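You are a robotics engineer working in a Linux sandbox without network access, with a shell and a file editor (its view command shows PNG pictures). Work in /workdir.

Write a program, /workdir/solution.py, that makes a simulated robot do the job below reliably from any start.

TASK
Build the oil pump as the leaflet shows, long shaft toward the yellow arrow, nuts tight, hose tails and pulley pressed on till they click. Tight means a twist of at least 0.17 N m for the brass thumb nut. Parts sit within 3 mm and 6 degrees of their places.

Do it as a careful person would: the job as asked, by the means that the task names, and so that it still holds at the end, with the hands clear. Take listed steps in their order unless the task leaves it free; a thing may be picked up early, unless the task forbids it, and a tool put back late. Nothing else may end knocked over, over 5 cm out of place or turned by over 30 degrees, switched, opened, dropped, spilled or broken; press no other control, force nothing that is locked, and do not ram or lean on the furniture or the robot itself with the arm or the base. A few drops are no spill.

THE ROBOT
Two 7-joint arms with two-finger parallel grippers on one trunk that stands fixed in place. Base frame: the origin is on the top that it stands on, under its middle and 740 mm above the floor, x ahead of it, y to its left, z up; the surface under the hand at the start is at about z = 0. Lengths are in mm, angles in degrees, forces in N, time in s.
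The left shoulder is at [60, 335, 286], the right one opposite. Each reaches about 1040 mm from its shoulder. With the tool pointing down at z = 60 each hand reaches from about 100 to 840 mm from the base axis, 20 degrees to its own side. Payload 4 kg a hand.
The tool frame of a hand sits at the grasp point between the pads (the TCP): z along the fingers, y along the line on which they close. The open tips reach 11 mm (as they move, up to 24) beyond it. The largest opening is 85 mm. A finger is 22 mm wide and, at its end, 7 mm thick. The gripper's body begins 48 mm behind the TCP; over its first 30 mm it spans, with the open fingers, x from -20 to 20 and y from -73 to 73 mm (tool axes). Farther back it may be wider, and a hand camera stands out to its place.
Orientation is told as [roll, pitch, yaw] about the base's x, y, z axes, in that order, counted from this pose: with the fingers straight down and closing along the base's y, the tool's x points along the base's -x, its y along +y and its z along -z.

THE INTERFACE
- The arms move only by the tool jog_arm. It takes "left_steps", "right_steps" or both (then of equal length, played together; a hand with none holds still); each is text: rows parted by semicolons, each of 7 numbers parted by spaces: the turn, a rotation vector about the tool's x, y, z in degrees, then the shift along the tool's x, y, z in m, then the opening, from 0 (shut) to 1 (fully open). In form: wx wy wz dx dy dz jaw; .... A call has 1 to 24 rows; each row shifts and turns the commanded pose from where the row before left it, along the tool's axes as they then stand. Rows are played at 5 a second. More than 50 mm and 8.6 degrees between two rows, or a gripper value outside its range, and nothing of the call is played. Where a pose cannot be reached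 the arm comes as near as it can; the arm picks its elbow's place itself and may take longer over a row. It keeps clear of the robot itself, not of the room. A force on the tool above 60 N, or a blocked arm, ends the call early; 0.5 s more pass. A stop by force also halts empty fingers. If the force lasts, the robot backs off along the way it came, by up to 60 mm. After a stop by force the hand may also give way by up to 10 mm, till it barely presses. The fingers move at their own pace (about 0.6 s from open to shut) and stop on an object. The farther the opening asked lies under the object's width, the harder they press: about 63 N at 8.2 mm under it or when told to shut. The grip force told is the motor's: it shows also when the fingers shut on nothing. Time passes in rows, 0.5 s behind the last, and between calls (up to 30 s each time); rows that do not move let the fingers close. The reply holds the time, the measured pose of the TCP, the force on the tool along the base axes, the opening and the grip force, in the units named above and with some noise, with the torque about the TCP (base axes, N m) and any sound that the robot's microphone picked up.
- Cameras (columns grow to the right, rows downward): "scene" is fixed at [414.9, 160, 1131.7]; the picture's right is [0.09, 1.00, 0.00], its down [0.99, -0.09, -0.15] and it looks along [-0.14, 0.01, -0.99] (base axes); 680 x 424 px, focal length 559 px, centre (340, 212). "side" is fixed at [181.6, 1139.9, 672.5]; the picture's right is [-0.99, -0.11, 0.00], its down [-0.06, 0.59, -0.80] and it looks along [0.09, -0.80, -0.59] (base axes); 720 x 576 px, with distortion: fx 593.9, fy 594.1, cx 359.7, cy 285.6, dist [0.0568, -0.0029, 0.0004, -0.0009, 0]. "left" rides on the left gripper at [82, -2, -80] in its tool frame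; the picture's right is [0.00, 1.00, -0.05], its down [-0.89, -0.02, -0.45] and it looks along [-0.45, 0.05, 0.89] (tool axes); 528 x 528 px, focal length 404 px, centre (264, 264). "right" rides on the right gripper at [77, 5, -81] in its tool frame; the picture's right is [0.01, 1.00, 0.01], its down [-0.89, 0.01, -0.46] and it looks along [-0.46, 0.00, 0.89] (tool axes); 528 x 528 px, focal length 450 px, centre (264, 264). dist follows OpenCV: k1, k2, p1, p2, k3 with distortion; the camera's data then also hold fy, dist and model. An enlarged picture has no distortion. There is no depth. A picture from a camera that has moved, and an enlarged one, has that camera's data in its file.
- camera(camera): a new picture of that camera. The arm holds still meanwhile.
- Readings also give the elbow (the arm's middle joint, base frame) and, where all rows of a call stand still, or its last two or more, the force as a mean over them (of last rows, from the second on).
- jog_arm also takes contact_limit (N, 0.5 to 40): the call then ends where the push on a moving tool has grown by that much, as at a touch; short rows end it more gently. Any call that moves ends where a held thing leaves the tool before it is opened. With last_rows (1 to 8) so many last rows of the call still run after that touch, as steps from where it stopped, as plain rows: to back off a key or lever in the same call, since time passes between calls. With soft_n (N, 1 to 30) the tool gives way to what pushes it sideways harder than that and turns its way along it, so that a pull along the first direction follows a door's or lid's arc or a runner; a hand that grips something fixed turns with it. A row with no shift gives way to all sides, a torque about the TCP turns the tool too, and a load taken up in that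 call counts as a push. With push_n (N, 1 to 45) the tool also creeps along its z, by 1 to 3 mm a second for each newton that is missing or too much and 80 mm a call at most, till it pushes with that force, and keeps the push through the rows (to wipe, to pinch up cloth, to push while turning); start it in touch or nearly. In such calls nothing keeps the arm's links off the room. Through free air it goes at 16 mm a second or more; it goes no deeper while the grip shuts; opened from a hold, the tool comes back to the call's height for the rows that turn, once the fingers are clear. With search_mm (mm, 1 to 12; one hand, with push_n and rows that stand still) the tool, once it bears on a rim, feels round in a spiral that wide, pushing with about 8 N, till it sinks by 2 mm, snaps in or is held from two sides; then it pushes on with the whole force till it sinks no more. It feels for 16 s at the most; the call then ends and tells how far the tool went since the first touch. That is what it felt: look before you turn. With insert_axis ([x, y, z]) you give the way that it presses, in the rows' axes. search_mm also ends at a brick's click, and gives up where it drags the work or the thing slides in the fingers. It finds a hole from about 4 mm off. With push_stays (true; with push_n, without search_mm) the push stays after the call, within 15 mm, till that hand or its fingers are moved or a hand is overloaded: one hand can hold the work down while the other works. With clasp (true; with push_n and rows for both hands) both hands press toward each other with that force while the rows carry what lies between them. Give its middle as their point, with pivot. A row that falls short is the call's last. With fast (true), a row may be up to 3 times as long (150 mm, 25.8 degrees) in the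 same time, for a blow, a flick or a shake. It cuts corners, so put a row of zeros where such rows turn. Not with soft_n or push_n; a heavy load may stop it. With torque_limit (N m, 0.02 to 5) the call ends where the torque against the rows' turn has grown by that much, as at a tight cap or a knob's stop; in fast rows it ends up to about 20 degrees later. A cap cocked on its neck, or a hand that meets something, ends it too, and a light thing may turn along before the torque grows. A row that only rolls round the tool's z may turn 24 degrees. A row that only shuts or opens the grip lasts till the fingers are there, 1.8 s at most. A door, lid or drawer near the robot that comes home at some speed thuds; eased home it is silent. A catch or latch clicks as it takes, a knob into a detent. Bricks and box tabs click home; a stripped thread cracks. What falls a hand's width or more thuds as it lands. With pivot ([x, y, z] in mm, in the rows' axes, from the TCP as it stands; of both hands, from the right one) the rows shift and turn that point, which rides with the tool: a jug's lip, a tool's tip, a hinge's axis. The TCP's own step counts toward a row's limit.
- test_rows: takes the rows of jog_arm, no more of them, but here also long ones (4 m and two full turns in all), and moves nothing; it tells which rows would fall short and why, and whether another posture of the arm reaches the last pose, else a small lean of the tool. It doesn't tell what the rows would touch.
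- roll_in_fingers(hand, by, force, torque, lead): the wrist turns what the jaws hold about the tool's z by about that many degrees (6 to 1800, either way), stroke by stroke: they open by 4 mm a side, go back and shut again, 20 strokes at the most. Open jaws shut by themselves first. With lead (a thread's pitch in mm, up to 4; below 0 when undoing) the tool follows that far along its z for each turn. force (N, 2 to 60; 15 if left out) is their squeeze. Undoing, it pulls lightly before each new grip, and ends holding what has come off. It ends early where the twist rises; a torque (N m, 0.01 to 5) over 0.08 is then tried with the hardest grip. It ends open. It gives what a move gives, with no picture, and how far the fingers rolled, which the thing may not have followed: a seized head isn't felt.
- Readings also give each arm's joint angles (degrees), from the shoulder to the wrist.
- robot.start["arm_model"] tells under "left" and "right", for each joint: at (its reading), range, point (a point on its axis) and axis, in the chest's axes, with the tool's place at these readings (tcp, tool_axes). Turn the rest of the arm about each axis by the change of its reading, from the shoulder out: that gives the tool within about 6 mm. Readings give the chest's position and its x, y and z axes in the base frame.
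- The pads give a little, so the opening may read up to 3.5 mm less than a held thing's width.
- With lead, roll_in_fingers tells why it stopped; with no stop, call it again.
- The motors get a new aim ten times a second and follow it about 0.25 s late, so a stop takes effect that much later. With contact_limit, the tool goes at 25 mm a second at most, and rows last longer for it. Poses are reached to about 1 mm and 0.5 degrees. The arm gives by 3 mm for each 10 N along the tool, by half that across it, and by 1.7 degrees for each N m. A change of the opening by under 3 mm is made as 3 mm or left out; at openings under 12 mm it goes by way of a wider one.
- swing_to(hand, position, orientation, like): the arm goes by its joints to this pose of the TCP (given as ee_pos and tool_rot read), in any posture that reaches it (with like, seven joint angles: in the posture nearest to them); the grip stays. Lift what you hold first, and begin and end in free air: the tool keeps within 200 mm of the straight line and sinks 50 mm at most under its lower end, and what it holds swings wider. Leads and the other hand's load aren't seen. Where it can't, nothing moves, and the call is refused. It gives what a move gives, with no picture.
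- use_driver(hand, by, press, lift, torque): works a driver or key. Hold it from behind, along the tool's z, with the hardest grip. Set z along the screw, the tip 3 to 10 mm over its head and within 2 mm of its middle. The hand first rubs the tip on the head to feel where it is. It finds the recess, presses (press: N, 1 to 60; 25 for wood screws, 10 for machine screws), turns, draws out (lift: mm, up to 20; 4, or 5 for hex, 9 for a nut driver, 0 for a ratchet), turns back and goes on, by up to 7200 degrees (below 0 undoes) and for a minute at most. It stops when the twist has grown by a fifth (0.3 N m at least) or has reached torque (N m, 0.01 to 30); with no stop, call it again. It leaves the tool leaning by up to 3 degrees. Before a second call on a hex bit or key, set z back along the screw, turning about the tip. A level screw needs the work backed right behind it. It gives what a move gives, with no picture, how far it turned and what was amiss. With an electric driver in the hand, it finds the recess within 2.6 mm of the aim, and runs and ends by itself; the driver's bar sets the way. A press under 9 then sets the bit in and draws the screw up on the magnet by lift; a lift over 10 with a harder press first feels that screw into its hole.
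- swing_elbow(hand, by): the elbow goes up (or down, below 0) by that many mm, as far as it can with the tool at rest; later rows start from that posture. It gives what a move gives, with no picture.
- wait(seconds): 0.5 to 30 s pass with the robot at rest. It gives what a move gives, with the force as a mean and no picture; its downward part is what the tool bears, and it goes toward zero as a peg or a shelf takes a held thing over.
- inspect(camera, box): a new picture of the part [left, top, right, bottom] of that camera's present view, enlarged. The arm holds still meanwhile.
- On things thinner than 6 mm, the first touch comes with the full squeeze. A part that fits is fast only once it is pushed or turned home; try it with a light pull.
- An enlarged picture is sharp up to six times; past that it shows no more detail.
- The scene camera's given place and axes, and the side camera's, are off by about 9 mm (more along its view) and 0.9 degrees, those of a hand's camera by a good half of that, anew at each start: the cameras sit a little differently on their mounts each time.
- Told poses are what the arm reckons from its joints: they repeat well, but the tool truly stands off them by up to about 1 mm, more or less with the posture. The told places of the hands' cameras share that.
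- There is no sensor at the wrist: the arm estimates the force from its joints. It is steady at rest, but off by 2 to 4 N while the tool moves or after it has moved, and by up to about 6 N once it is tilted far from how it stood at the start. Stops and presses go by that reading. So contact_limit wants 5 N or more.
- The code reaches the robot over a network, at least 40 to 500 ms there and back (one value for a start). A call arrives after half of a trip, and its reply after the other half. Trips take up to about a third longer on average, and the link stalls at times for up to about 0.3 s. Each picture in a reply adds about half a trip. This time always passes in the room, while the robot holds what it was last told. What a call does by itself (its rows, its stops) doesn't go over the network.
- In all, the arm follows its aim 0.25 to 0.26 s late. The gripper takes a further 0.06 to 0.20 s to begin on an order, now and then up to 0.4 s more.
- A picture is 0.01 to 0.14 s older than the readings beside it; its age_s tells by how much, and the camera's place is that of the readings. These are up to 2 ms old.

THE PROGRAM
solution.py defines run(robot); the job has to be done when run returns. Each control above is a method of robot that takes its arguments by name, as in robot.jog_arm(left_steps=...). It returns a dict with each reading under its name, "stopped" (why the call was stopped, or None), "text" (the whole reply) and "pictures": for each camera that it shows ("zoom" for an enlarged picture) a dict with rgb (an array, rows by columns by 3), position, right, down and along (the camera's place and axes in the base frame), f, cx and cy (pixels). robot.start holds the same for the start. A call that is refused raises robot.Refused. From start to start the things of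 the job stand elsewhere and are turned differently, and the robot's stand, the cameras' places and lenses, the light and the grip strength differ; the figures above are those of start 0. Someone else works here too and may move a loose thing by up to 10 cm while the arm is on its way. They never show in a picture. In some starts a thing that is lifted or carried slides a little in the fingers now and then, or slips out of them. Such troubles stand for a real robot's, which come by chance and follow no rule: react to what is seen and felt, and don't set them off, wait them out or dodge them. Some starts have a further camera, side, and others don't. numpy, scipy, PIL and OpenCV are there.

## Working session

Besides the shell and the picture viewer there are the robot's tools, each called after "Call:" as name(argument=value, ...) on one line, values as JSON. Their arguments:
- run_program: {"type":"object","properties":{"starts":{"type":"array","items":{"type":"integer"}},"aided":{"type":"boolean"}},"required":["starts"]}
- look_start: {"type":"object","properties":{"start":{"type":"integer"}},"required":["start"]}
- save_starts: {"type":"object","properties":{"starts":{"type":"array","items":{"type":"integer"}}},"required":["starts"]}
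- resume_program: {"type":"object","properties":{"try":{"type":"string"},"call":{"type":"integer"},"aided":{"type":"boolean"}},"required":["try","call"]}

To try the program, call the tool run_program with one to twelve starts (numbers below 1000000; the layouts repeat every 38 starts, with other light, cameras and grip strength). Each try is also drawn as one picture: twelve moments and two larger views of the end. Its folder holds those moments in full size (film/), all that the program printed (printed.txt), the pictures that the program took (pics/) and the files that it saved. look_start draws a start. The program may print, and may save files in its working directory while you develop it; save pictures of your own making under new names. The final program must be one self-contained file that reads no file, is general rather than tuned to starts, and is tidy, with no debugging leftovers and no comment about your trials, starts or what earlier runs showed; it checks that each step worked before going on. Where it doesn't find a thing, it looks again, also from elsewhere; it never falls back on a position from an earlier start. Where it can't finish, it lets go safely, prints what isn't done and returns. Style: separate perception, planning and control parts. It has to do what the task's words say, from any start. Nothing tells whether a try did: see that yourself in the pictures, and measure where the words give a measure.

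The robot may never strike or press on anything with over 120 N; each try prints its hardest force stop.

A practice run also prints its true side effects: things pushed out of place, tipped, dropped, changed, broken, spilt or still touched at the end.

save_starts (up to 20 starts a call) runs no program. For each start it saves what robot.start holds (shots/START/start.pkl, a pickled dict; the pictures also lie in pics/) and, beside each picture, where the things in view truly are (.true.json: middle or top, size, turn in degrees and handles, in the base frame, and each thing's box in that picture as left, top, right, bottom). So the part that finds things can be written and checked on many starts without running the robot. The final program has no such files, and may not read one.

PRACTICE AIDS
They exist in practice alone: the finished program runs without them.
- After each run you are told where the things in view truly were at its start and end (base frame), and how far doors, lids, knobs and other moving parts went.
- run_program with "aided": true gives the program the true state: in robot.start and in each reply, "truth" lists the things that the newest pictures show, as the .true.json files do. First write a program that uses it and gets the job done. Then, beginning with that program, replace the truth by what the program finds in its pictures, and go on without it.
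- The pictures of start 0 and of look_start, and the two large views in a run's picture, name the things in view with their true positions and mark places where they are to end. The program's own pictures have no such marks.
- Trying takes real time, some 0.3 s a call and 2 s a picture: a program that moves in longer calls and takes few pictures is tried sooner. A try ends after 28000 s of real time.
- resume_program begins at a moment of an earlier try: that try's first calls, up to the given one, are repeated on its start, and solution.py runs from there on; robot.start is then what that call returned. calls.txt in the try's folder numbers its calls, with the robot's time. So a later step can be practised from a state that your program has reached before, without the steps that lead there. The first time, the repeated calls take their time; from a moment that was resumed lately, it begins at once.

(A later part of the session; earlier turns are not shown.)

```bash
cd /workdir; for s in 36 18; do grep -vE '(jog_|swin) .*q3 [-0-9.]+ *$' runs/010_start$s/log.txt | sed 's/ t .*q3//' | cut -c1-250; tail -2 runs/010_start$s/calls.txt; done
```

```text
24 #13 cal left [295.14  13.47  28.73] 88.516 0.955 0.828 -2.798 [-2.82  2.73  4.37]
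57 #31 cal right [296.18  12.86  26.87] 88.378 0.967 0.858 -5.032 [-0.63  3.35 -3.5 ]
66 #38 view right [300.25  15.   488.92]
75 #46 view right [143.77 200.89 458.39]
88 #55 view right [ 188.17 -422.14  488.65]
102 #64 view right [636.72  89.61 459.49]
112 #72 view right [ 107.74 -112.67  459.65]
122 #79 view right [ 629.07 -446.6   488.23]
133 #87 view left [ 10.94 603.12 452.58]
86 122.2 s inspect
87 122.5 s camera
22 #13 cal left [475.4  -69.31  21.32] 173.644 0.945 0.883 -9.862 [-7.62 -1.1  -2.31]
57 #32 cal right [475.44 -69.13  23.74] 173.675 0.942 0.917 -7.339 [-0.73  1.62  8.01]
65 #40 view right [468.93 -78.1  474.92]
72 #47 view right [ 652.92 -364.28  446.34]
80 #54 view right [ 227.92 -404.88  444.94]
98 #65 view right [149.57 277.67 474.2 ]
99 #66 REFUSED swing_to it found no way there; nothing moved
104 #67    jog_ l 23  66.3  left hand out of reach, approached as far as the arm can: row 12 (row 12: the arm would meet the other arm; short by 24.0 mm and 8.0 degrees)
105 #68    jog_ l 22  66.3  left hand out of reach, approached as far as the arm can: row 1 (row 1: the arm would meet the other arm; short by 12.0 mm and 4.0 degrees)
106 #69    jog_ l 22  66.3  left hand out of reach, approached as far as the arm can: row 1 (row 1: the arm would meet the other arm; short by 12.0 mm and 4.0 degrees)
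107 #70    jog_ l 22  66.3  left hand out of reach, approached as far as the arm can: row 1 (row 1: the arm would meet the other arm; short by 12.0 mm and 4.0 degrees)
108 #71    jog_ r 16  -4.2  right hand out of reach, approached as far as the arm can: row 1 (row 1: the arm would meet the other arm; short by 44.0 mm and 3.0 degrees)
108 #72    jog_ r 24  -4.2  right hand out of reach, approached as far as the arm can: row 1 (row 1: the arm would meet the other arm; short by 12.0 mm and 1.0 degrees)
109 #73    jog_ r 24  -4.2  right hand out of reach, approached as far as the arm can: row 1 (row 1: the arm would meet the other arm; short by 12.0 mm and 1.0 degrees)
110 #74    jog_ r 6  -4.2  right hand out of reach, approached as far as the arm can: row 1 (row 1: the arm would meet the other arm; short by 12.0 mm and 1.0 degrees)
111 #75    jog_ r 24  -4.2  right hand out of reach, approached as far as the arm can: row 1 (row 1: the arm would meet the other arm; short by 12.0 mm and 1.0 degrees)
112 #76    jog_ r 24  -4.2  right hand out of reach, approached as far as the arm can: row 1 (row 1: the arm would meet the other arm; short by 12.0 mm and 1.0 degrees)
112 #77    jog_ r 6  -4.2  right hand out of reach, approached as far as the arm can: row 1 (row 1: the arm would meet the other arm; short by 12.0 mm and 1.0 degrees)
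113 #78    jog_ r 24  -4.2  right hand out of reach, approached as far as the arm can: row 1 (row 1: the arm would meet the other arm; short by 12.0 mm and 1.0 degrees)
114 #79    jog_ r 24  -4.2  right hand out of reach, approached as far as the arm can: row 1 (row 1: the arm would meet the other arm; short by 12.0 mm and 1.0 degrees)
114 #80    jog_ r 6  -4.2  right hand out of reach, approached as far as the arm can: row 1 (row 1: the arm would meet the other arm; short by 12.0 mm and 1.0 degrees)
118 #86 view right [149.57 277.67 474.2 ]
120 #87 REFUSED swing_to it found no way there; nothing moved
121 #88    jog_ l 14  66.3  left hand out of reach, approached as far as the arm can: row 1 (row 1: the arm would meet the other arm; short by 26.0 mm and 8.0 degrees)
121 #89    jog_ l 24  66.3  left hand out of reach, approached as far as the arm can: row 1 (row 1: the arm would meet the other arm; short by 12.0 mm and 4.0 degrees)
124 #91    jog_ l 24  71.5  left hand out of reach, approached as far as the arm can: row 3 (row 3: the arm would meet the other arm; short by 10.0 mm and 3.0 degrees)
125 #92    jog_ l 4  71.5  left hand out of reach, approached as far as the arm can: row 1 (row 1: the arm would meet the other arm; short by 12.0 mm and 3.0 degrees)
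126 #93    jog_ l 24  71.5  left hand out of reach, approached as far as the arm can: row 1 (row 1: the arm would meet the other arm; short by 12.0 mm and 3.0 degrees)
127 #94    jog_ l 2  72.9  left hand out of reach, approached as far as the arm can: row 1 (row 1: the arm would meet the other arm; short by 4.0 mm and 1.0 degrees)
128 #95    jog_ r 20  -4.2  right hand out of reach, approached as far as the arm can: row 1 (row 1: the arm would meet the other arm; short by 44.0 mm and 3.0 degrees)
129 #96    jog_ r 24  -4.2  right hand out of reach, approached as far as the arm can: row 1 (row 1: the arm would meet the other arm; short by 12.0 mm and 1.0 degrees)
129 #97    jog_ r 24  -4.2  right hand out of reach, approached as far as the arm can: row 1 (row 1: the arm would meet the other arm; short by 12.0 mm and 1.0 degrees)
130 #98    jog_ r 22  -4.2  right hand out of reach, approached as far as the arm can: row 1 (row 1: the arm would meet the other arm; short by 12.0 mm and 1.0 degrees)
131 #99    jog_ r 24  -4.2  right hand out of reach, approached as far as the arm can: row 1 (row 1: the arm would meet the other arm; short by 12.0 mm and 1.0 degrees)
132 #100    jog_ r 24  -4.2  right hand out of reach, approached as far as the arm can: row 1 (row 1: the arm would meet the other arm; short by 12.0 mm and 1.0 degrees)
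132 #101    jog_ r 22  -4.2  right hand out of reach, approached as far as the arm can: row 1 (row 1: the arm would meet the other arm; short by 12.0 mm and 1.0 degrees)
133 #102    jog_ r 24  -4.2  right hand out of reach, approached as far as the arm can: row 1 (row 1: the arm would meet the other arm; short by 12.0 mm and 1.0 degrees)
134 #103    jog_ r 24  -4.2  right hand out of reach, approached as far as the arm can: row 1 (row 1: the arm would meet the other arm; short by 12.0 mm and 1.0 degrees)
135 #104    jog_ r 22  -4.2  right hand out of reach, approached as far as the arm can: row 1 (row 1: the arm would meet the other arm; short by 12.0 mm and 1.0 degrees)
138 #110 view right [149.57 277.67 474.2 ]
140 #111 REFUSED swing_to it found no way there; nothing moved
141 #112    jog_ l 11  72.8  left hand out of reach, approached as far as the arm can: row 1 (row 1: the arm would meet the other arm; short by 32.0 mm and 8.0 degrees)
142 #113    jog_ l 24  72.8  left hand out of reach, approached as far as the arm can: row 1 (row 1: the arm would meet the other arm; short by 12.0 mm and 3.0 degrees)
142 #114    jog_ l 2  72.8  left hand out of reach, approached as far as the arm can: row 1 (row 1: the arm would meet the other arm; short by 12.0 mm and 3.0 degrees)
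143 #115    jog_ l 24  72.8  left hand out of reach, approached as far as the arm can: row 1 (row 1: the arm would meet the other arm; short by 12.0 mm and 3.0 degrees)
144 #116    jog_ l 2  72.8  left hand out of reach, approached as far as the arm can: row 1 (row 1: the arm would meet the other arm; short by 12.0 mm and 3.0 degrees)
145 #117    jog_ l 24  72.8  left hand out of reach, approached as far as the arm can: row 1 (row 1: the arm would meet the other arm; short by 12.0 mm and 3.0 degrees)
145 #118    jog_ l 2  72.8  left hand out of reach, approached as far as the arm can: row 1 (row 1: the arm would meet the other arm; short by 12.0 mm and 3.0 degrees)
158 #126 view right [ 449.11 -406.31  475.41]
122 146.4 s inspect
123 146.6 s camera
```

```bash
cd /workdir && ls -la . src dev && wc -l src/*.py dev/*.py
```

```text
.:
total 208
drwxr-xr-x  9 agent agent  4096 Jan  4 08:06 .
drwxr-xr-x 22 root  root   4096 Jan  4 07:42 ..
-rw-r--r--  1 agent agent   305 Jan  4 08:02 build.py
-rw-r--r--  1 agent agent 75463 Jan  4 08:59 core.py
drwxr-xr-x  2 agent agent  4096 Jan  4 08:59 dev
-rw-r--r--  1 agent agent   572 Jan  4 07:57 mont.py
drwxr-xr-x  2 agent agent  4096 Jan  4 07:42 pics
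drwxr-xr-x 14 agent agent  4096 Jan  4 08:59 runs
drwxr-xr-x 42 agent agent  4096 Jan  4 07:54 shots
-rw-r--r--  1 agent agent 78266 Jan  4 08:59 solution.py
drwxr-xr-x  2 agent agent  4096 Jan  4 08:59 src
drwxr-xr-x  3 agent agent  4096 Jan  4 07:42 start0
-rw-r--r--  1 agent agent   402 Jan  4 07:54 truthlib.py
drwxr-xr-x  2 agent agent  4096 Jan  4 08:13 v

dev:
total 88
drwxr-xr-x 2 agent agent 4096 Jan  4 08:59 .
drwxr-xr-x 9 agent agent 4096 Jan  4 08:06 ..
-rw-r--r-- 1 agent agent  979 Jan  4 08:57 b1.py
-rw-r--r-- 1 agent agent  781 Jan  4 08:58 b2.py
-rw-r--r-- 1 agent agent 2083 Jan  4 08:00 basic.py
-rw-r--r-- 1 agent agent 3790 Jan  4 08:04 collect.py
-rw-r--r-- 1 agent agent 4576 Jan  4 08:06 collect2.py
-rw-r--r-- 1 agent agent  954 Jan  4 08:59 collect3.py
-rw-r--r-- 1 agent agent 6966 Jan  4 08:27 exp1.py
-rw-r--r-- 1 agent agent 1845 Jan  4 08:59 log.py
-rw-r--r-- 1 agent agent 1662 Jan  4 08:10 m1.py
-rw-r--r-- 1 agent agent  969 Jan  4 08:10 m2.py
-rw-r--r-- 1 agent agent  797 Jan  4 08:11 m3.py
-rw-r--r-- 1 agent agent 4001 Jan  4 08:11 m4.py
-rw-r--r-- 1 agent agent 1365 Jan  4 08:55 m5.py
-rw-r--r-- 1 agent agent  762 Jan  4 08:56 m6.py
-rw-r--r-- 1 agent agent 1151 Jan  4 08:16 p1.py
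-rw-r--r-- 1 agent agent  288 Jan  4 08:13 s1.py
-rw-r--r-- 1 agent agent  253 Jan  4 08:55 s2.py
-rw-r--r-- 1 agent agent 2771 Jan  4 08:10 tools.py

src:
total 104
drwxr-xr-x 2 agent agent  4096 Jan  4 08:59 .
drwxr-xr-x 9 agent agent  4096 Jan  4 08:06 ..
-rw-r--r-- 1 agent agent  2826 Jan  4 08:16 00_head.py
-rw-r--r-- 1 agent agent  7590 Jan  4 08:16 10_shape.py
-rw-r--r-- 1 agent agent  9959 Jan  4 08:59 15_parts.py
-rw-r--r-- 1 agent agent  7730 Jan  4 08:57 20_view.py
-rw-r--r-- 1 agent agent  4327 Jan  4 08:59 22_bench.py
-rw-r--r-- 1 agent agent  7522 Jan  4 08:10 25_fit.py
-rw-r--r-- 1 agent agent  4171 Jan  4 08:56 28_measure.py
-rw-r--r-- 1 agent agent  5105 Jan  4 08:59 40_kin.py
-rw-r--r-- 1 agent agent  2911 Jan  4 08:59 45_path.py
-rw-r--r-- 1 agent agent 11392 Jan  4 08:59 50_plan.py
-rw-r--r-- 1 agent agent  5856 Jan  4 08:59 60_arm.py
-rw-r--r-- 1 agent agent  6076 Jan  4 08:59 70_cell.py
   103 src/00_head.py
   169 src/10_shape.py
   235 src/15_parts.py
   167 src/20_view.py
    87 src/22_bench.py
   143 src/25_fit.py
    85 src/28_measure.py
    92 src/40_kin.py
    60 src/45_path.py
   229 src/50_plan.py
   127 src/60_arm.py
   119 src/70_cell.py
    19 dev/b1.py
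    19 dev/b2.py
    38 dev/basic.py
    63 dev/collect.py
    71 dev/collect2.py
    14 dev/collect3.py
    97 dev/exp1.py
    27 dev/log.py
    27 dev/m1.py
    17 dev/m2.py
    14 dev/m3.py
    64 dev/m4.py
    25 dev/m5.py
    12 dev/m6.py
    17 dev/p1.py
     5 dev/s1.py
     6 dev/s2.py
    44 dev/tools.py
  2195 total
```

```bash
cd /workdir && cat build.py src/00_head.py src/10_shape.py src/15_parts.py
```

```text
import glob,sys
src=''.join(open(f).read() for f in sorted(glob.glob('/workdir/src/*.py')))
src=src.rstrip()+'\n'
open('/workdir/core.py','w').write(src)
if len(sys.argv)>1:
    extra=''.join('\n\n'+open(f).read() for f in sys.argv[1:] if f!='final')
    open('/workdir/solution.py','w').write(src+extra)
"""Builds the gear oil pump of the leaflet with two arms.

Units are millimetres, degrees and newtons.  A pose is a 4 x 4 matrix.
Layout of the file: geometry, part models, perception, planning, control, the job.
"""
import copy
import functools
import itertools
from dataclasses import dataclass

import cv2
import numpy as np
from scipy import ndimage
from scipy.optimize import least_squares
from scipy.spatial.transform import Rotation

# ======================================================================================
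# Geometry
# ======================================================================================

X, Y, Z = np.eye(3)
HANDS = ("left", "right")
TOOL_DOWN = np.diag([-1.0, 1.0, -1.0])


def unit(v):
    v = np.asarray(v, float)
    return v / np.maximum(np.linalg.norm(v, axis=-1, keepdims=True), 1e-12)


def wrap(angle, period=360.0):
    return (angle + period / 2) % period - period / 2


def heading(v):
    return np.degrees(np.arctan2(v[1], v[0]))


def level(angle):
    """The level unit vector(s) with this heading."""
    a = np.radians(angle)
    return np.stack([np.cos(a), np.sin(a), np.zeros_like(a)], axis=-1)


def angle_between(a, b):
    return np.degrees(np.arccos(np.clip(unit(a) @ unit(b), -1, 1)))


def turn(axis, angle=None):
    """Rotation matrix about an axis, or of a rotation vector given in degrees."""
    vector = np.asarray(axis, float) if angle is None else unit(axis) * angle
    return cv2.Rodrigues(np.radians(vector))[0]


def turn_vector(rotation):
    return Rotation.from_matrix(rotation).as_rotvec(degrees=True)


def turn_onto(a, b):
    """The shortest rotation that takes direction a to direction b."""
    axis = np.cross(a, b)
    if np.linalg.norm(axis) < 1e-9:
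        axis = np.cross(a, X if abs(a[0]) < 0.9 else Y)
    return turn(axis, angle_between(a, b))


def pose(position=(0, 0, 0), rotation=None):
    result = np.eye(4)
    result[:3, 3] = position
    if rotation is not None:
        result[:3, :3] = rotation
    return result


def inverse(frame):
    rotation = frame[:3, :3].T
    return pose(-rotation @ frame[:3, 3], rotation)


def apply(frame, points):
    return np.asarray(points, float) @ frame[:3, :3].T + frame[:3, 3]


def shifted(frame, offset):
    return pose(frame[:3, 3] + offset, frame[:3, :3])


def nudge(change):
    """The pose for three shifts and a rotation vector."""
    return pose(change[:3], turn(change[3:6]))


def gap(a, b):
    """Distance and angle between two poses."""
    cosine = (np.trace(a[:3, :3].T @ b[:3, :3]) - 1) / 2
    return np.linalg.norm(a[:3, 3] - b[:3, 3]), np.degrees(np.arccos(np.clip(cosine, -1, 1)))


def blend(a, b, share):
    rotation = a[:3, :3] @ turn(turn_vector(a[:3, :3].T @ b[:3, :3]) * share)
    return pose(a[:3, 3] + share * (b[:3, 3] - a[:3, 3]), rotation)


# ======================================================================================
# Models: convex solids and the edges that a camera sees on them
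# ======================================================================================

def circle(radius, z, at=(0, 0), count=None):
    count = count or int(np.clip(4 * radius, 16, 48))
    return level(np.arange(count) * 360 / count) * radius + (*at, z)


def rectangle(half_x, half_y, z, rounding=0.0):
    """Corners of a level rectangle, anticlockwise."""
    arc = np.linspace(0, 90, 5) if rounding else np.zeros(1)
    return np.vstack([level(90 * k + arc) * rounding + (sx * (half_x - rounding), sy * (half_y - rounding), z)
                      for k, (sx, sy) in enumerate(((1, 1), (-1, 1), (-1, -1), (1, -1)))])


class Shape:
    """A rigid thing in its own frame, at nominal size."""

    def __init__(self, spacing=1.5):
        self.spacing = spacing
        self.edges = np.zeros((0, 6))     # point and tangent
        self.cones = np.zeros((0, 5))     # axis x and y, height, radius, slope: round faces, for their outlines
        self.planes = np.zeros((0, 4))    # outward normal and offset, solid by solid
        self.firsts = []                  # each solid's first plane
        self.skin = np.zeros((0, 3))      # the solids' corners
        self.rims = []                    # each solid's first corner

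    def ring(self, radius, z, at=(0, 0), keep=None):
        points = circle(radius, z, at)
        rows = np.hstack([points, unit(np.cross(Z, points - (*at, z)))])
        self.edges = np.vstack([self.edges, rows if keep is None else rows[keep(points)]])

    def line(self, *corners):
        for a, b in itertools.pairwise(np.array(corners, float)):
            count = max(1, round(np.linalg.norm(b - a) / self.spacing))
            points = a + np.outer((np.arange(count) + 0.5) / count, b - a)
            self.edges = np.vstack([self.edges, np.hstack([points, np.tile(unit(b - a), (count, 1))])])

    def loop(self, corners):
        self.line(*corners, corners[0])

    def solid(self, lower, upper):
        """A convex solid between two level, anticlockwise polygons with parallel sides."""
        normals = unit(np.cross(np.roll(lower, -1, 0) - lower, upper - lower))
        sides = np.column_stack([normals, (normals * lower).sum(1)])
        self.firsts.append(len(self.planes))
        self.rims.append(len(self.skin))
        self.planes = np.vstack([self.planes, sides, (0, 0, -1, -lower[0, 2]), (0, 0, 1, upper[0, 2])])
        self.skin = np.vstack([self.skin, lower, upper])

    def prism(self, corners, top):
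        self.solid(corners, corners * (1, 1, 0) + Z * top)

    def revolve(self, profile, at=(0, 0), rings=True):
        """A turned body, from (radius, height) pairs in rising order."""
        for radius, z in profile if rings else ():
            self.ring(radius, z, at)
        for (r0, z0), (r1, z1) in itertools.pairwise(profile):
            if z1 > z0:
                self.solid(circle(r0, z0, at, 16), circle(r1, z1, at, 16))
                count = max(1, round((z1 - z0) / self.spacing))
                rows = [(*at, z0 + t * (z1 - z0), r0 + t * (r1 - r0), (r1 - r0) / (z1 - z0))
                        for t in (np.arange(count) + 0.5) / count]
                self.cones = np.vstack([self.cones, rows])

    def include(self, other, frame):
        """Adds another shape, standing upright at this pose."""
        rotation = frame[:3, :3].T
        normals = other.planes[:, :3] @ rotation
        self.firsts += [len(self.planes) + first for first in other.firsts]
        self.rims += [len(self.skin) + first for first in other.rims]
        self.planes = np.vstack([self.planes, np.column_stack([normals, other.planes[:, 3] + normals @ frame[:3, 3]])])
        self.edges = np.vstack([self.edges,
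                                np.hstack([apply(frame, other.edges[:, :3]), other.edges[:, 3:] @ rotation])])
        self.cones = np.vstack([self.cones, np.hstack([apply(frame, other.cones[:, :3]), other.cones[:, 3:]])])
        self.skin = np.vstack([self.skin, apply(frame, other.skin)])

    def outline(self, eye):
        """Rows of point and tangent: the edges and the round faces' outlines that show from the eye."""
        rows = [self.edges]
        centre, radius, slope = self.cones[:, :3], self.cones[:, 3], self.cones[:, 4]
        sight = eye - centre
        cosine = (radius + slope * sight[:, 2]) / np.maximum(np.hypot(sight[:, 0], sight[:, 1]), 1e-6)
        for side in (-1, 1):
            outward = level(heading(sight.T) + side * np.degrees(np.arccos(np.clip(cosine, -1, 1))))
            grazing = np.hstack([centre + outward * radius[:, None], unit(Z + outward * slope[:, None])])
            rows.append(grazing[abs(cosine) < 0.95])
        rows = np.vstack(rows)
        return rows[~self.hides(rows[:, :3], eye)]

    def hides(self, points, eye, grow=-0.08):
        """Which points have one of the solids, grown by so much, between them and the eye."""
        normals = self.planes[:, :3].T.astype(np.float32)
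        room = (self.planes[:, 3] + grow).astype(np.float32) - points.astype(np.float32) @ normals
        speed = (eye - points).astype(np.float32) @ normals + np.float32(1e-9)
        crossing = room / speed
        enter = np.maximum.reduceat(np.where(speed < 0, crossing, 0), self.firsts, axis=1)
        leave = np.minimum.reduceat(np.where(speed > 0, crossing, 1), self.firsts, axis=1)
        return (enter < leave).any(1)

    def distance(self, points):
        """A lower bound of each point's distance from the solids; negative inside."""
        beyond = points @ self.planes[:, :3].T - self.planes[:, 3]
        return np.maximum.reduceat(beyond, self.firsts, axis=1).min(1)

    def surface(self):
        """Points spread over the rims and edges, one to a cell of 3 mm."""
        points = np.vstack([self.skin, self.edges[:, :3]])
        return points[np.unique(np.rint(points / 3), axis=0, return_index=True)[1]]

    def middle(self):
        return (self.skin.min(0) + self.skin.max(0)) / 2

    def reach(self):
        return np.linalg.norm(self.skin - self.middle, axis=1).max()


@dataclass(eq=False)
class Body:
    """A shape somewhere in the world."""
    kind: str
    pose: np.ndarray
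    scale: float = 1.0
    score: float = 0.0
    shape: Shape = None

    def __post_init__(self):
        self.shape = self.shape or SHAPES[self.kind]

    def at(self, new_pose):
        return Body(self.kind, new_pose, self.scale, self.score, self.shape)

    def world(self, points):
        return apply(self.pose, np.asarray(points, float) * self.scale)

    def local(self, points):
        return (np.asarray(points, float) - self.pose[:3, 3]) @ self.pose[:3, :3] / self.scale

    @property
    def middle(self):
        return self.world(self.shape.middle)

    @property
    def axis(self):
        return self.pose[:3, 2]

    @property
    def reach(self):
        return self.shape.reach * self.scale

    @property
    def skin(self):
        return self.world(self.shape.skin)

    def distance(self, points):
        return self.shape.distance(self.local(points)) * self.scale

    def clearance(self, other):
        return min(self.distance(other.world(other.shape.surface)).min(),
                   other.distance(self.world(self.shape.surface)).min())

    def hides(self, points, eye, grow=-0.08):
        return self.shape.hides(self.local(points), self.local(eye), grow)


# The pump's frame: origin in the middle of the base's top face, x toward the yellow arrow.
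# A loose part's frame: origin in the middle of its underside, z up as it sits in the pump.
SHAFTS = ((18, 0), (-18, 0))
DOWELS = ((52, 0), (-52, 0))
STUDS = ((50, 34), (-50, -34), (50, -34), (-50, 34))
PORTS = ((0, 32), (0, -32))
BASE_HEIGHT, PLATE_HEIGHT, STUD_TOP = 33.0, 6.0, 41.0
CASE_TOP, COVER_TOP, PORT_TOP = 20.0, 30.0, 33.0
TOOTH_PITCH = 36.0


def base_shape():
    shape, plate = Shape(4.0), PLATE_HEIGHT - BASE_HEIGHT
    shape.prism(rectangle(105, 58, -BASE_HEIGHT), plate)
    shape.loop(rectangle(105, 58, plate))
    shape.loop(np.array([(67.6, 0, 0), (98.7, -18.5, 0), (98.7, 18.5, 0)]) + Z * (plate + 1.8))
    shape.prism(rectangle(61, 45, plate, 8), 0)
    shape.loop(rectangle(61.1, 45.1, 0, 8))
    for at in SHAFTS:
        shape.ring(10.15, 0, at)
    for at in DOWELS:
        shape.ring(5.05, 0, at)
    for at in STUDS:
        shape.revolve([(3, 0), (3, STUD_TOP - 1)], at, rings=False)
        shape.ring(2, STUD_TOP, at)
        bolt = np.sign(at) * (90, 43)
        shape.ring(8.55, plate + 2.8, bolt)
        shape.prism(circle(8.5, plate, bolt, 12), plate + 2.8)
        shape.prism(circle(6, plate, bolt, 12), plate + 7)
    return shape


def block_shape():
    shape = Shape(5.0)
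    shape.prism(rectangle(115, 52, 0), 18)
    shape.loop(rectangle(115, 52, 18))
    return shape


def turned_shape(profile, bore=None):
    shape = Shape()
    shape.revolve(profile)
    for _, z in (profile[0], profile[-1]) if bore else ():
        shape.ring(bore, z)
    return shape


def gear_shape(upper_shaft):
    shape, bottom, top = Shape(), 13.0, 32.85
    shape.revolve([(4.8, 0), (6, 1.2), (6, bottom)])
    shape.revolve([(13.6, bottom), (13.6, top)], rings=False)
    shape.revolve([(6, top)] + upper_shaft)
    face = np.array([(13.5, -1.58, 0), (17, -1.97, 0), (19.2, -1.32, 0), (21.14, 0, 0)])
    flank = np.array([(13.2, -2.33, 0), (17, -2.72, 0), (19.4, -2.07, 0), (21.6, -0.7, 0)])
    face, flank = np.vstack([face, face[-2::-1] * (1, -1, 1)]), np.vstack([flank, flank[::-1] * (1, -1, 1)])
    for z in (bottom, top):
        shape.ring(13.6, z, keep=lambda p: abs(wrap(heading(p.T), TOOTH_PITCH)) > 10)
    for angle in np.arange(0, 360, TOOTH_PITCH):
        spin = turn(Z, angle).T
        shape.prism(flank @ spin + Z * (bottom + 1), top - 1)
        for z in (bottom, top):
            shape.line(*(face @ spin + Z * z))
        for corner in flank[3:5] @ spin:
            shape.line(corner + Z * (bottom + 1), corner + Z * (top - 1))
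    return shape


def flange_shape(height):
    """The outline and the holes that the case and the cover share."""
    shape = Shape(4.0)
    shape.prism(rectangle(61, 45, 0, 8), height)
    for z in (0, height):
        shape.loop(rectangle(61, 45, z, 8))
        for radius, places in ((3.65, STUDS), (5.2, DOWELS)):
            for at in places:
                shape.ring(radius, z, at)
    return shape


def case_shape():
    shape = flange_shape(CASE_TOP)
    slot = np.array([(7.1, 21, 0), (7.1, 35.3, 0), (2.9, 39.2, 0), (-2.9, 39.2, 0), (-7.1, 35.3, 0), (-7.1, 21, 0)])
    for z, side in itertools.product((0, CASE_TOP), (1, -1)):
        shape.ring(22.75, z, (18 * side, 0), keep=lambda p: p[:, 0] * side > 7.5)
        shape.line(*(slot * side + Z * z))
    return shape


def cover_shape():
    shape = flange_shape(10)
    for at in SHAFTS:
        shape.revolve([(12.9, 10), (12.9, 25), (12.1, 25.8)], at)
        shape.ring(6.4, 0, at)
    shape.ring(6.4, 25.8, SHAFTS[0])
    for at in PORTS:
        shape.revolve([(10.4, 10), (10.4, 12.6)], at)
        shape.ring(6.4, 13, at)
    return shape


def tail_shape():
    shape = Shape()
    shape.revolve([(4.2, 0), (5.5, 1.45), (5.5, 4.05), (5.5, 5.95), (5.5, 11)])
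    hexagon = circle(17 / np.sqrt(3), 11, count=6) @ turn(Z, 30).T
    shape.prism(hexagon, 20)
    shape.loop(hexagon)
    shape.loop(hexagon + Z * 9)
    for corner in hexagon:
        shape.line(corner, corner + Z * 9)
    shape.revolve([(5.12, 20)] + [(r, z) for z in (24.9, 30.9, 36.9) for r in (5.12, 6.47)] + [(5.12, 42.4)])
    return shape


SHAPES = {
    "base": base_shape(),
    "block": block_shape(),
    "bush": turned_shape([(9.2, 0), (10, 0.8), (10, 13.1), (9.2, 13.9)], bore=7.0),
    "dowel": turned_shape([(3.7, 0), (5, 1.3), (5, 40.7), (3.7, 42)]),
    "case": case_shape(),
    "long gear": gear_shape([(6, 73.45), (5.55, 73.9), (4, 73.9), (4, 84.9), (2.9, 86)]),
    "short gear": gear_shape([(6, 44.7), (4.8, 45.9)]),
    "cover": cover_shape(),
    "nut": turned_shape([(7.25, 0), (7.8, 0.55), (7.8, 9.7), (12.5, 9.7), (12.5, 20.05), (11.65, 20.9)], bore=4.1),
    "hose tail": tail_shape(),
    "pulley": turned_shape([(24, 0), (24, 3), (17.5, 7), (17.5, 9), (24, 13), (24, 16)], bore=4.2),
}


@dataclass(frozen=True)
class Pinch:
    """A place to grip, in the part's frame.  The fingers stay above `floor`."""
    point: tuple
    width: float
    floor: float
    across: tuple = None      # the closing direction; None on a round part
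    most_tilt: float = 60.0


@dataclass(frozen=True)
class Part:
    name: str
    material: str
    rests: tuple              # tilts at which it can lie
    period: float             # turn about its axis after which it is the same; 0 if round
    reversible: bool          # the same upside down
    pinches: tuple
    places: tuple             # where it goes in the pump
    home: float               # height of its underside when it is seated
    mouth: float              # and when it first meets what guides it


CASE_WALLS = tuple([Pinch((x, y, 12), 25.1, 4, (0, 1, 0), 15) for x in (18, -18) for y in (32.45, -32.45)]
                   + [Pinch((x, 0, 12), 23.1, 4, (1, 0, 0), 15) for x in (49.45, -49.45)])

# In the leaflet's order.
PARTS = {
    "bush": Part("bronze bush", "bronze", (0, 90), 0, True,
                 (Pinch((0, 0, 11.5), 20, 7),), SHAFTS, -13.9, 0),
    "dowel": Part("dowel pin", "steel", (0, 90), 0, True,
                  (Pinch((0, 0, 33), 10, 24),), DOWELS, -9, 0),
    "case": Part("gear case", "steel", (0,), 180, True,
                 CASE_WALLS, ((0, 0),), 0, STUD_TOP),
    "long gear": Part("long shaft gear", "steel", (0, 40, 90, 108), TOOTH_PITCH, False,
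                      (Pinch((0, 0, 48), 12, 37),), SHAFTS[:1], -13, CASE_TOP - 13),
    "short gear": Part("short shaft gear", "steel", (0, 40, 90), TOOTH_PITCH, True,
                       (Pinch((0, 0, 41), 12, 34.5),), SHAFTS[1:], -13, CASE_TOP - 13),
    "cover": Part("pump cover", "green", (0, 180), 360, False,
                  (Pinch((0, 0, 19), 61.8, 12, (1, 0, 0), 45),), ((0, 0),), CASE_TOP, 73),
    "nut": Part("brass thumb nut", "brass", (0, 63, 90, 180), 0, False,
                (Pinch((0, 0, 16), 25, 9),), STUDS, COVER_TOP, STUD_TOP),
    "hose tail": Part("hose tail", "brass", (0, 72, 96), 60, False,
                      (Pinch((0, 0, 34), 12.9, 15),), PORTS, PORT_TOP - 11, PORT_TOP),
    "pulley": Part("belt pulley", "black", (0, 90), 0, True,
                   (Pinch((0, 0, 8), 48, 1),), SHAFTS[:1], 61, 73),
}

WIDEST = 85.0
PAD_HALF, PAD_CORNER = 11.0, 4.0


def fingertip(opening):
    """How far the fingertips reach beyond the TCP: they swing on parallel links."""
    return np.sqrt(57.15 ** 2 - (opening / 2 - 4.9) ** 2) - 32


@functools.cache
def gripper_shape(opening, whole):
    """The fingers and their links in the tool frame; the whole hand has its body and cameras too."""
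    shape, tip, inner = Shape(6.0), fingertip(opening), opening / 2
    boxes = []
    if whole:
        shape.solid(rectangle(20, max(66, inner + 34), tip - 86), rectangle(20, inner + 34, tip - 50))
        shape.loop(rectangle(20, inner + 34, tip - 50))
        boxes = [(0, 0, 20, max(66, inner + 34), -95, tip - 86), (0, 0, 42, 42, -200, -80), (-44, 0, 12, 17, -126, -82),
                 (82, 0, 22, 21, -120, -74), (40, 0, 40, 45, -180, -130)]
    for side in (1, -1):
        for half, thick, low, high in ((PAD_HALF, 7, 0, 6.5), (PAD_HALF, 13.5, 6.5, 40), (14, 32, 40, 60)):
            boxes.append((0, side * (inner + thick / 2), half, thick / 2, tip - high, tip - low))
    for x, y, half_x, half_y, back, front in boxes:
        shape.prism(rectangle(half_x, half_y, back) + (x, y, 0), front)
        shape.loop(rectangle(half_x, half_y, front) + (x, y, 0))
    return shape


def gripper(tool, opening, whole=True):
    return Body("gripper", tool, shape=gripper_shape(round(opening), whole))


def pads_shape(opening):
    """The edges of the finger pads that a hand's own camera sees."""
    shape, tip = Shape(0.7), fingertip(opening)
    for side in (1, -1):
        face, rubber, back = side * (opening / 2 + np.array([0, 1.55, 6.6]))
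        shape.prism(rectangle(PAD_HALF, 3.3, tip - 38) + Y * (face + back) / 2, tip - PAD_CORNER)
        for x, y in ((PAD_HALF, face), (PAD_HALF, rubber), (PAD_HALF, back), (-PAD_HALF, face)):
            shape.line((x, y, tip - 34), (x, y, tip - 5))
        shape.line((10.28, face, tip - 1.71), (10.28, back, tip - 1.71))
        shape.line((PAD_HALF, back, tip - 38), (PAD_HALF, face, tip - 38), (-PAD_HALF, face, tip - 38))
    return shape


def stand(shoulders):
    """The robot's own fixed parts: the camera mast and the arms' columns."""
    foot, pole, column = Shape(), Shape(10.0), Shape()
    foot.revolve([(54, -12), (54, 6), (49, 6), (49, 55), (35, 62), (35, 84)])
    foot.prism(rectangle(96, 26, 84) - 28 * X, 110)
    foot.loop(rectangle(96, 26, 110) - 28 * X)
    pole.solid(circle(20, 110, (-12, 0), 8), circle(20, 600, (-110, 0), 8))
    pole.line((8, 0, 110), (-90, 0, 600))
    column.prism(rectangle(52, 52, -12), 3)
    column.revolve([(48, 3), (48, 60), (48, 120), (50, 180), (62, 240), (62, 335)])
    return [Body("stand", pose(at), shape=shape) for shape, at in
            [(foot, 0 * X), (pole, 0 * X)] + [(column, shoulder * (1, 1, 0)) for shoulder in shoulders]]
```

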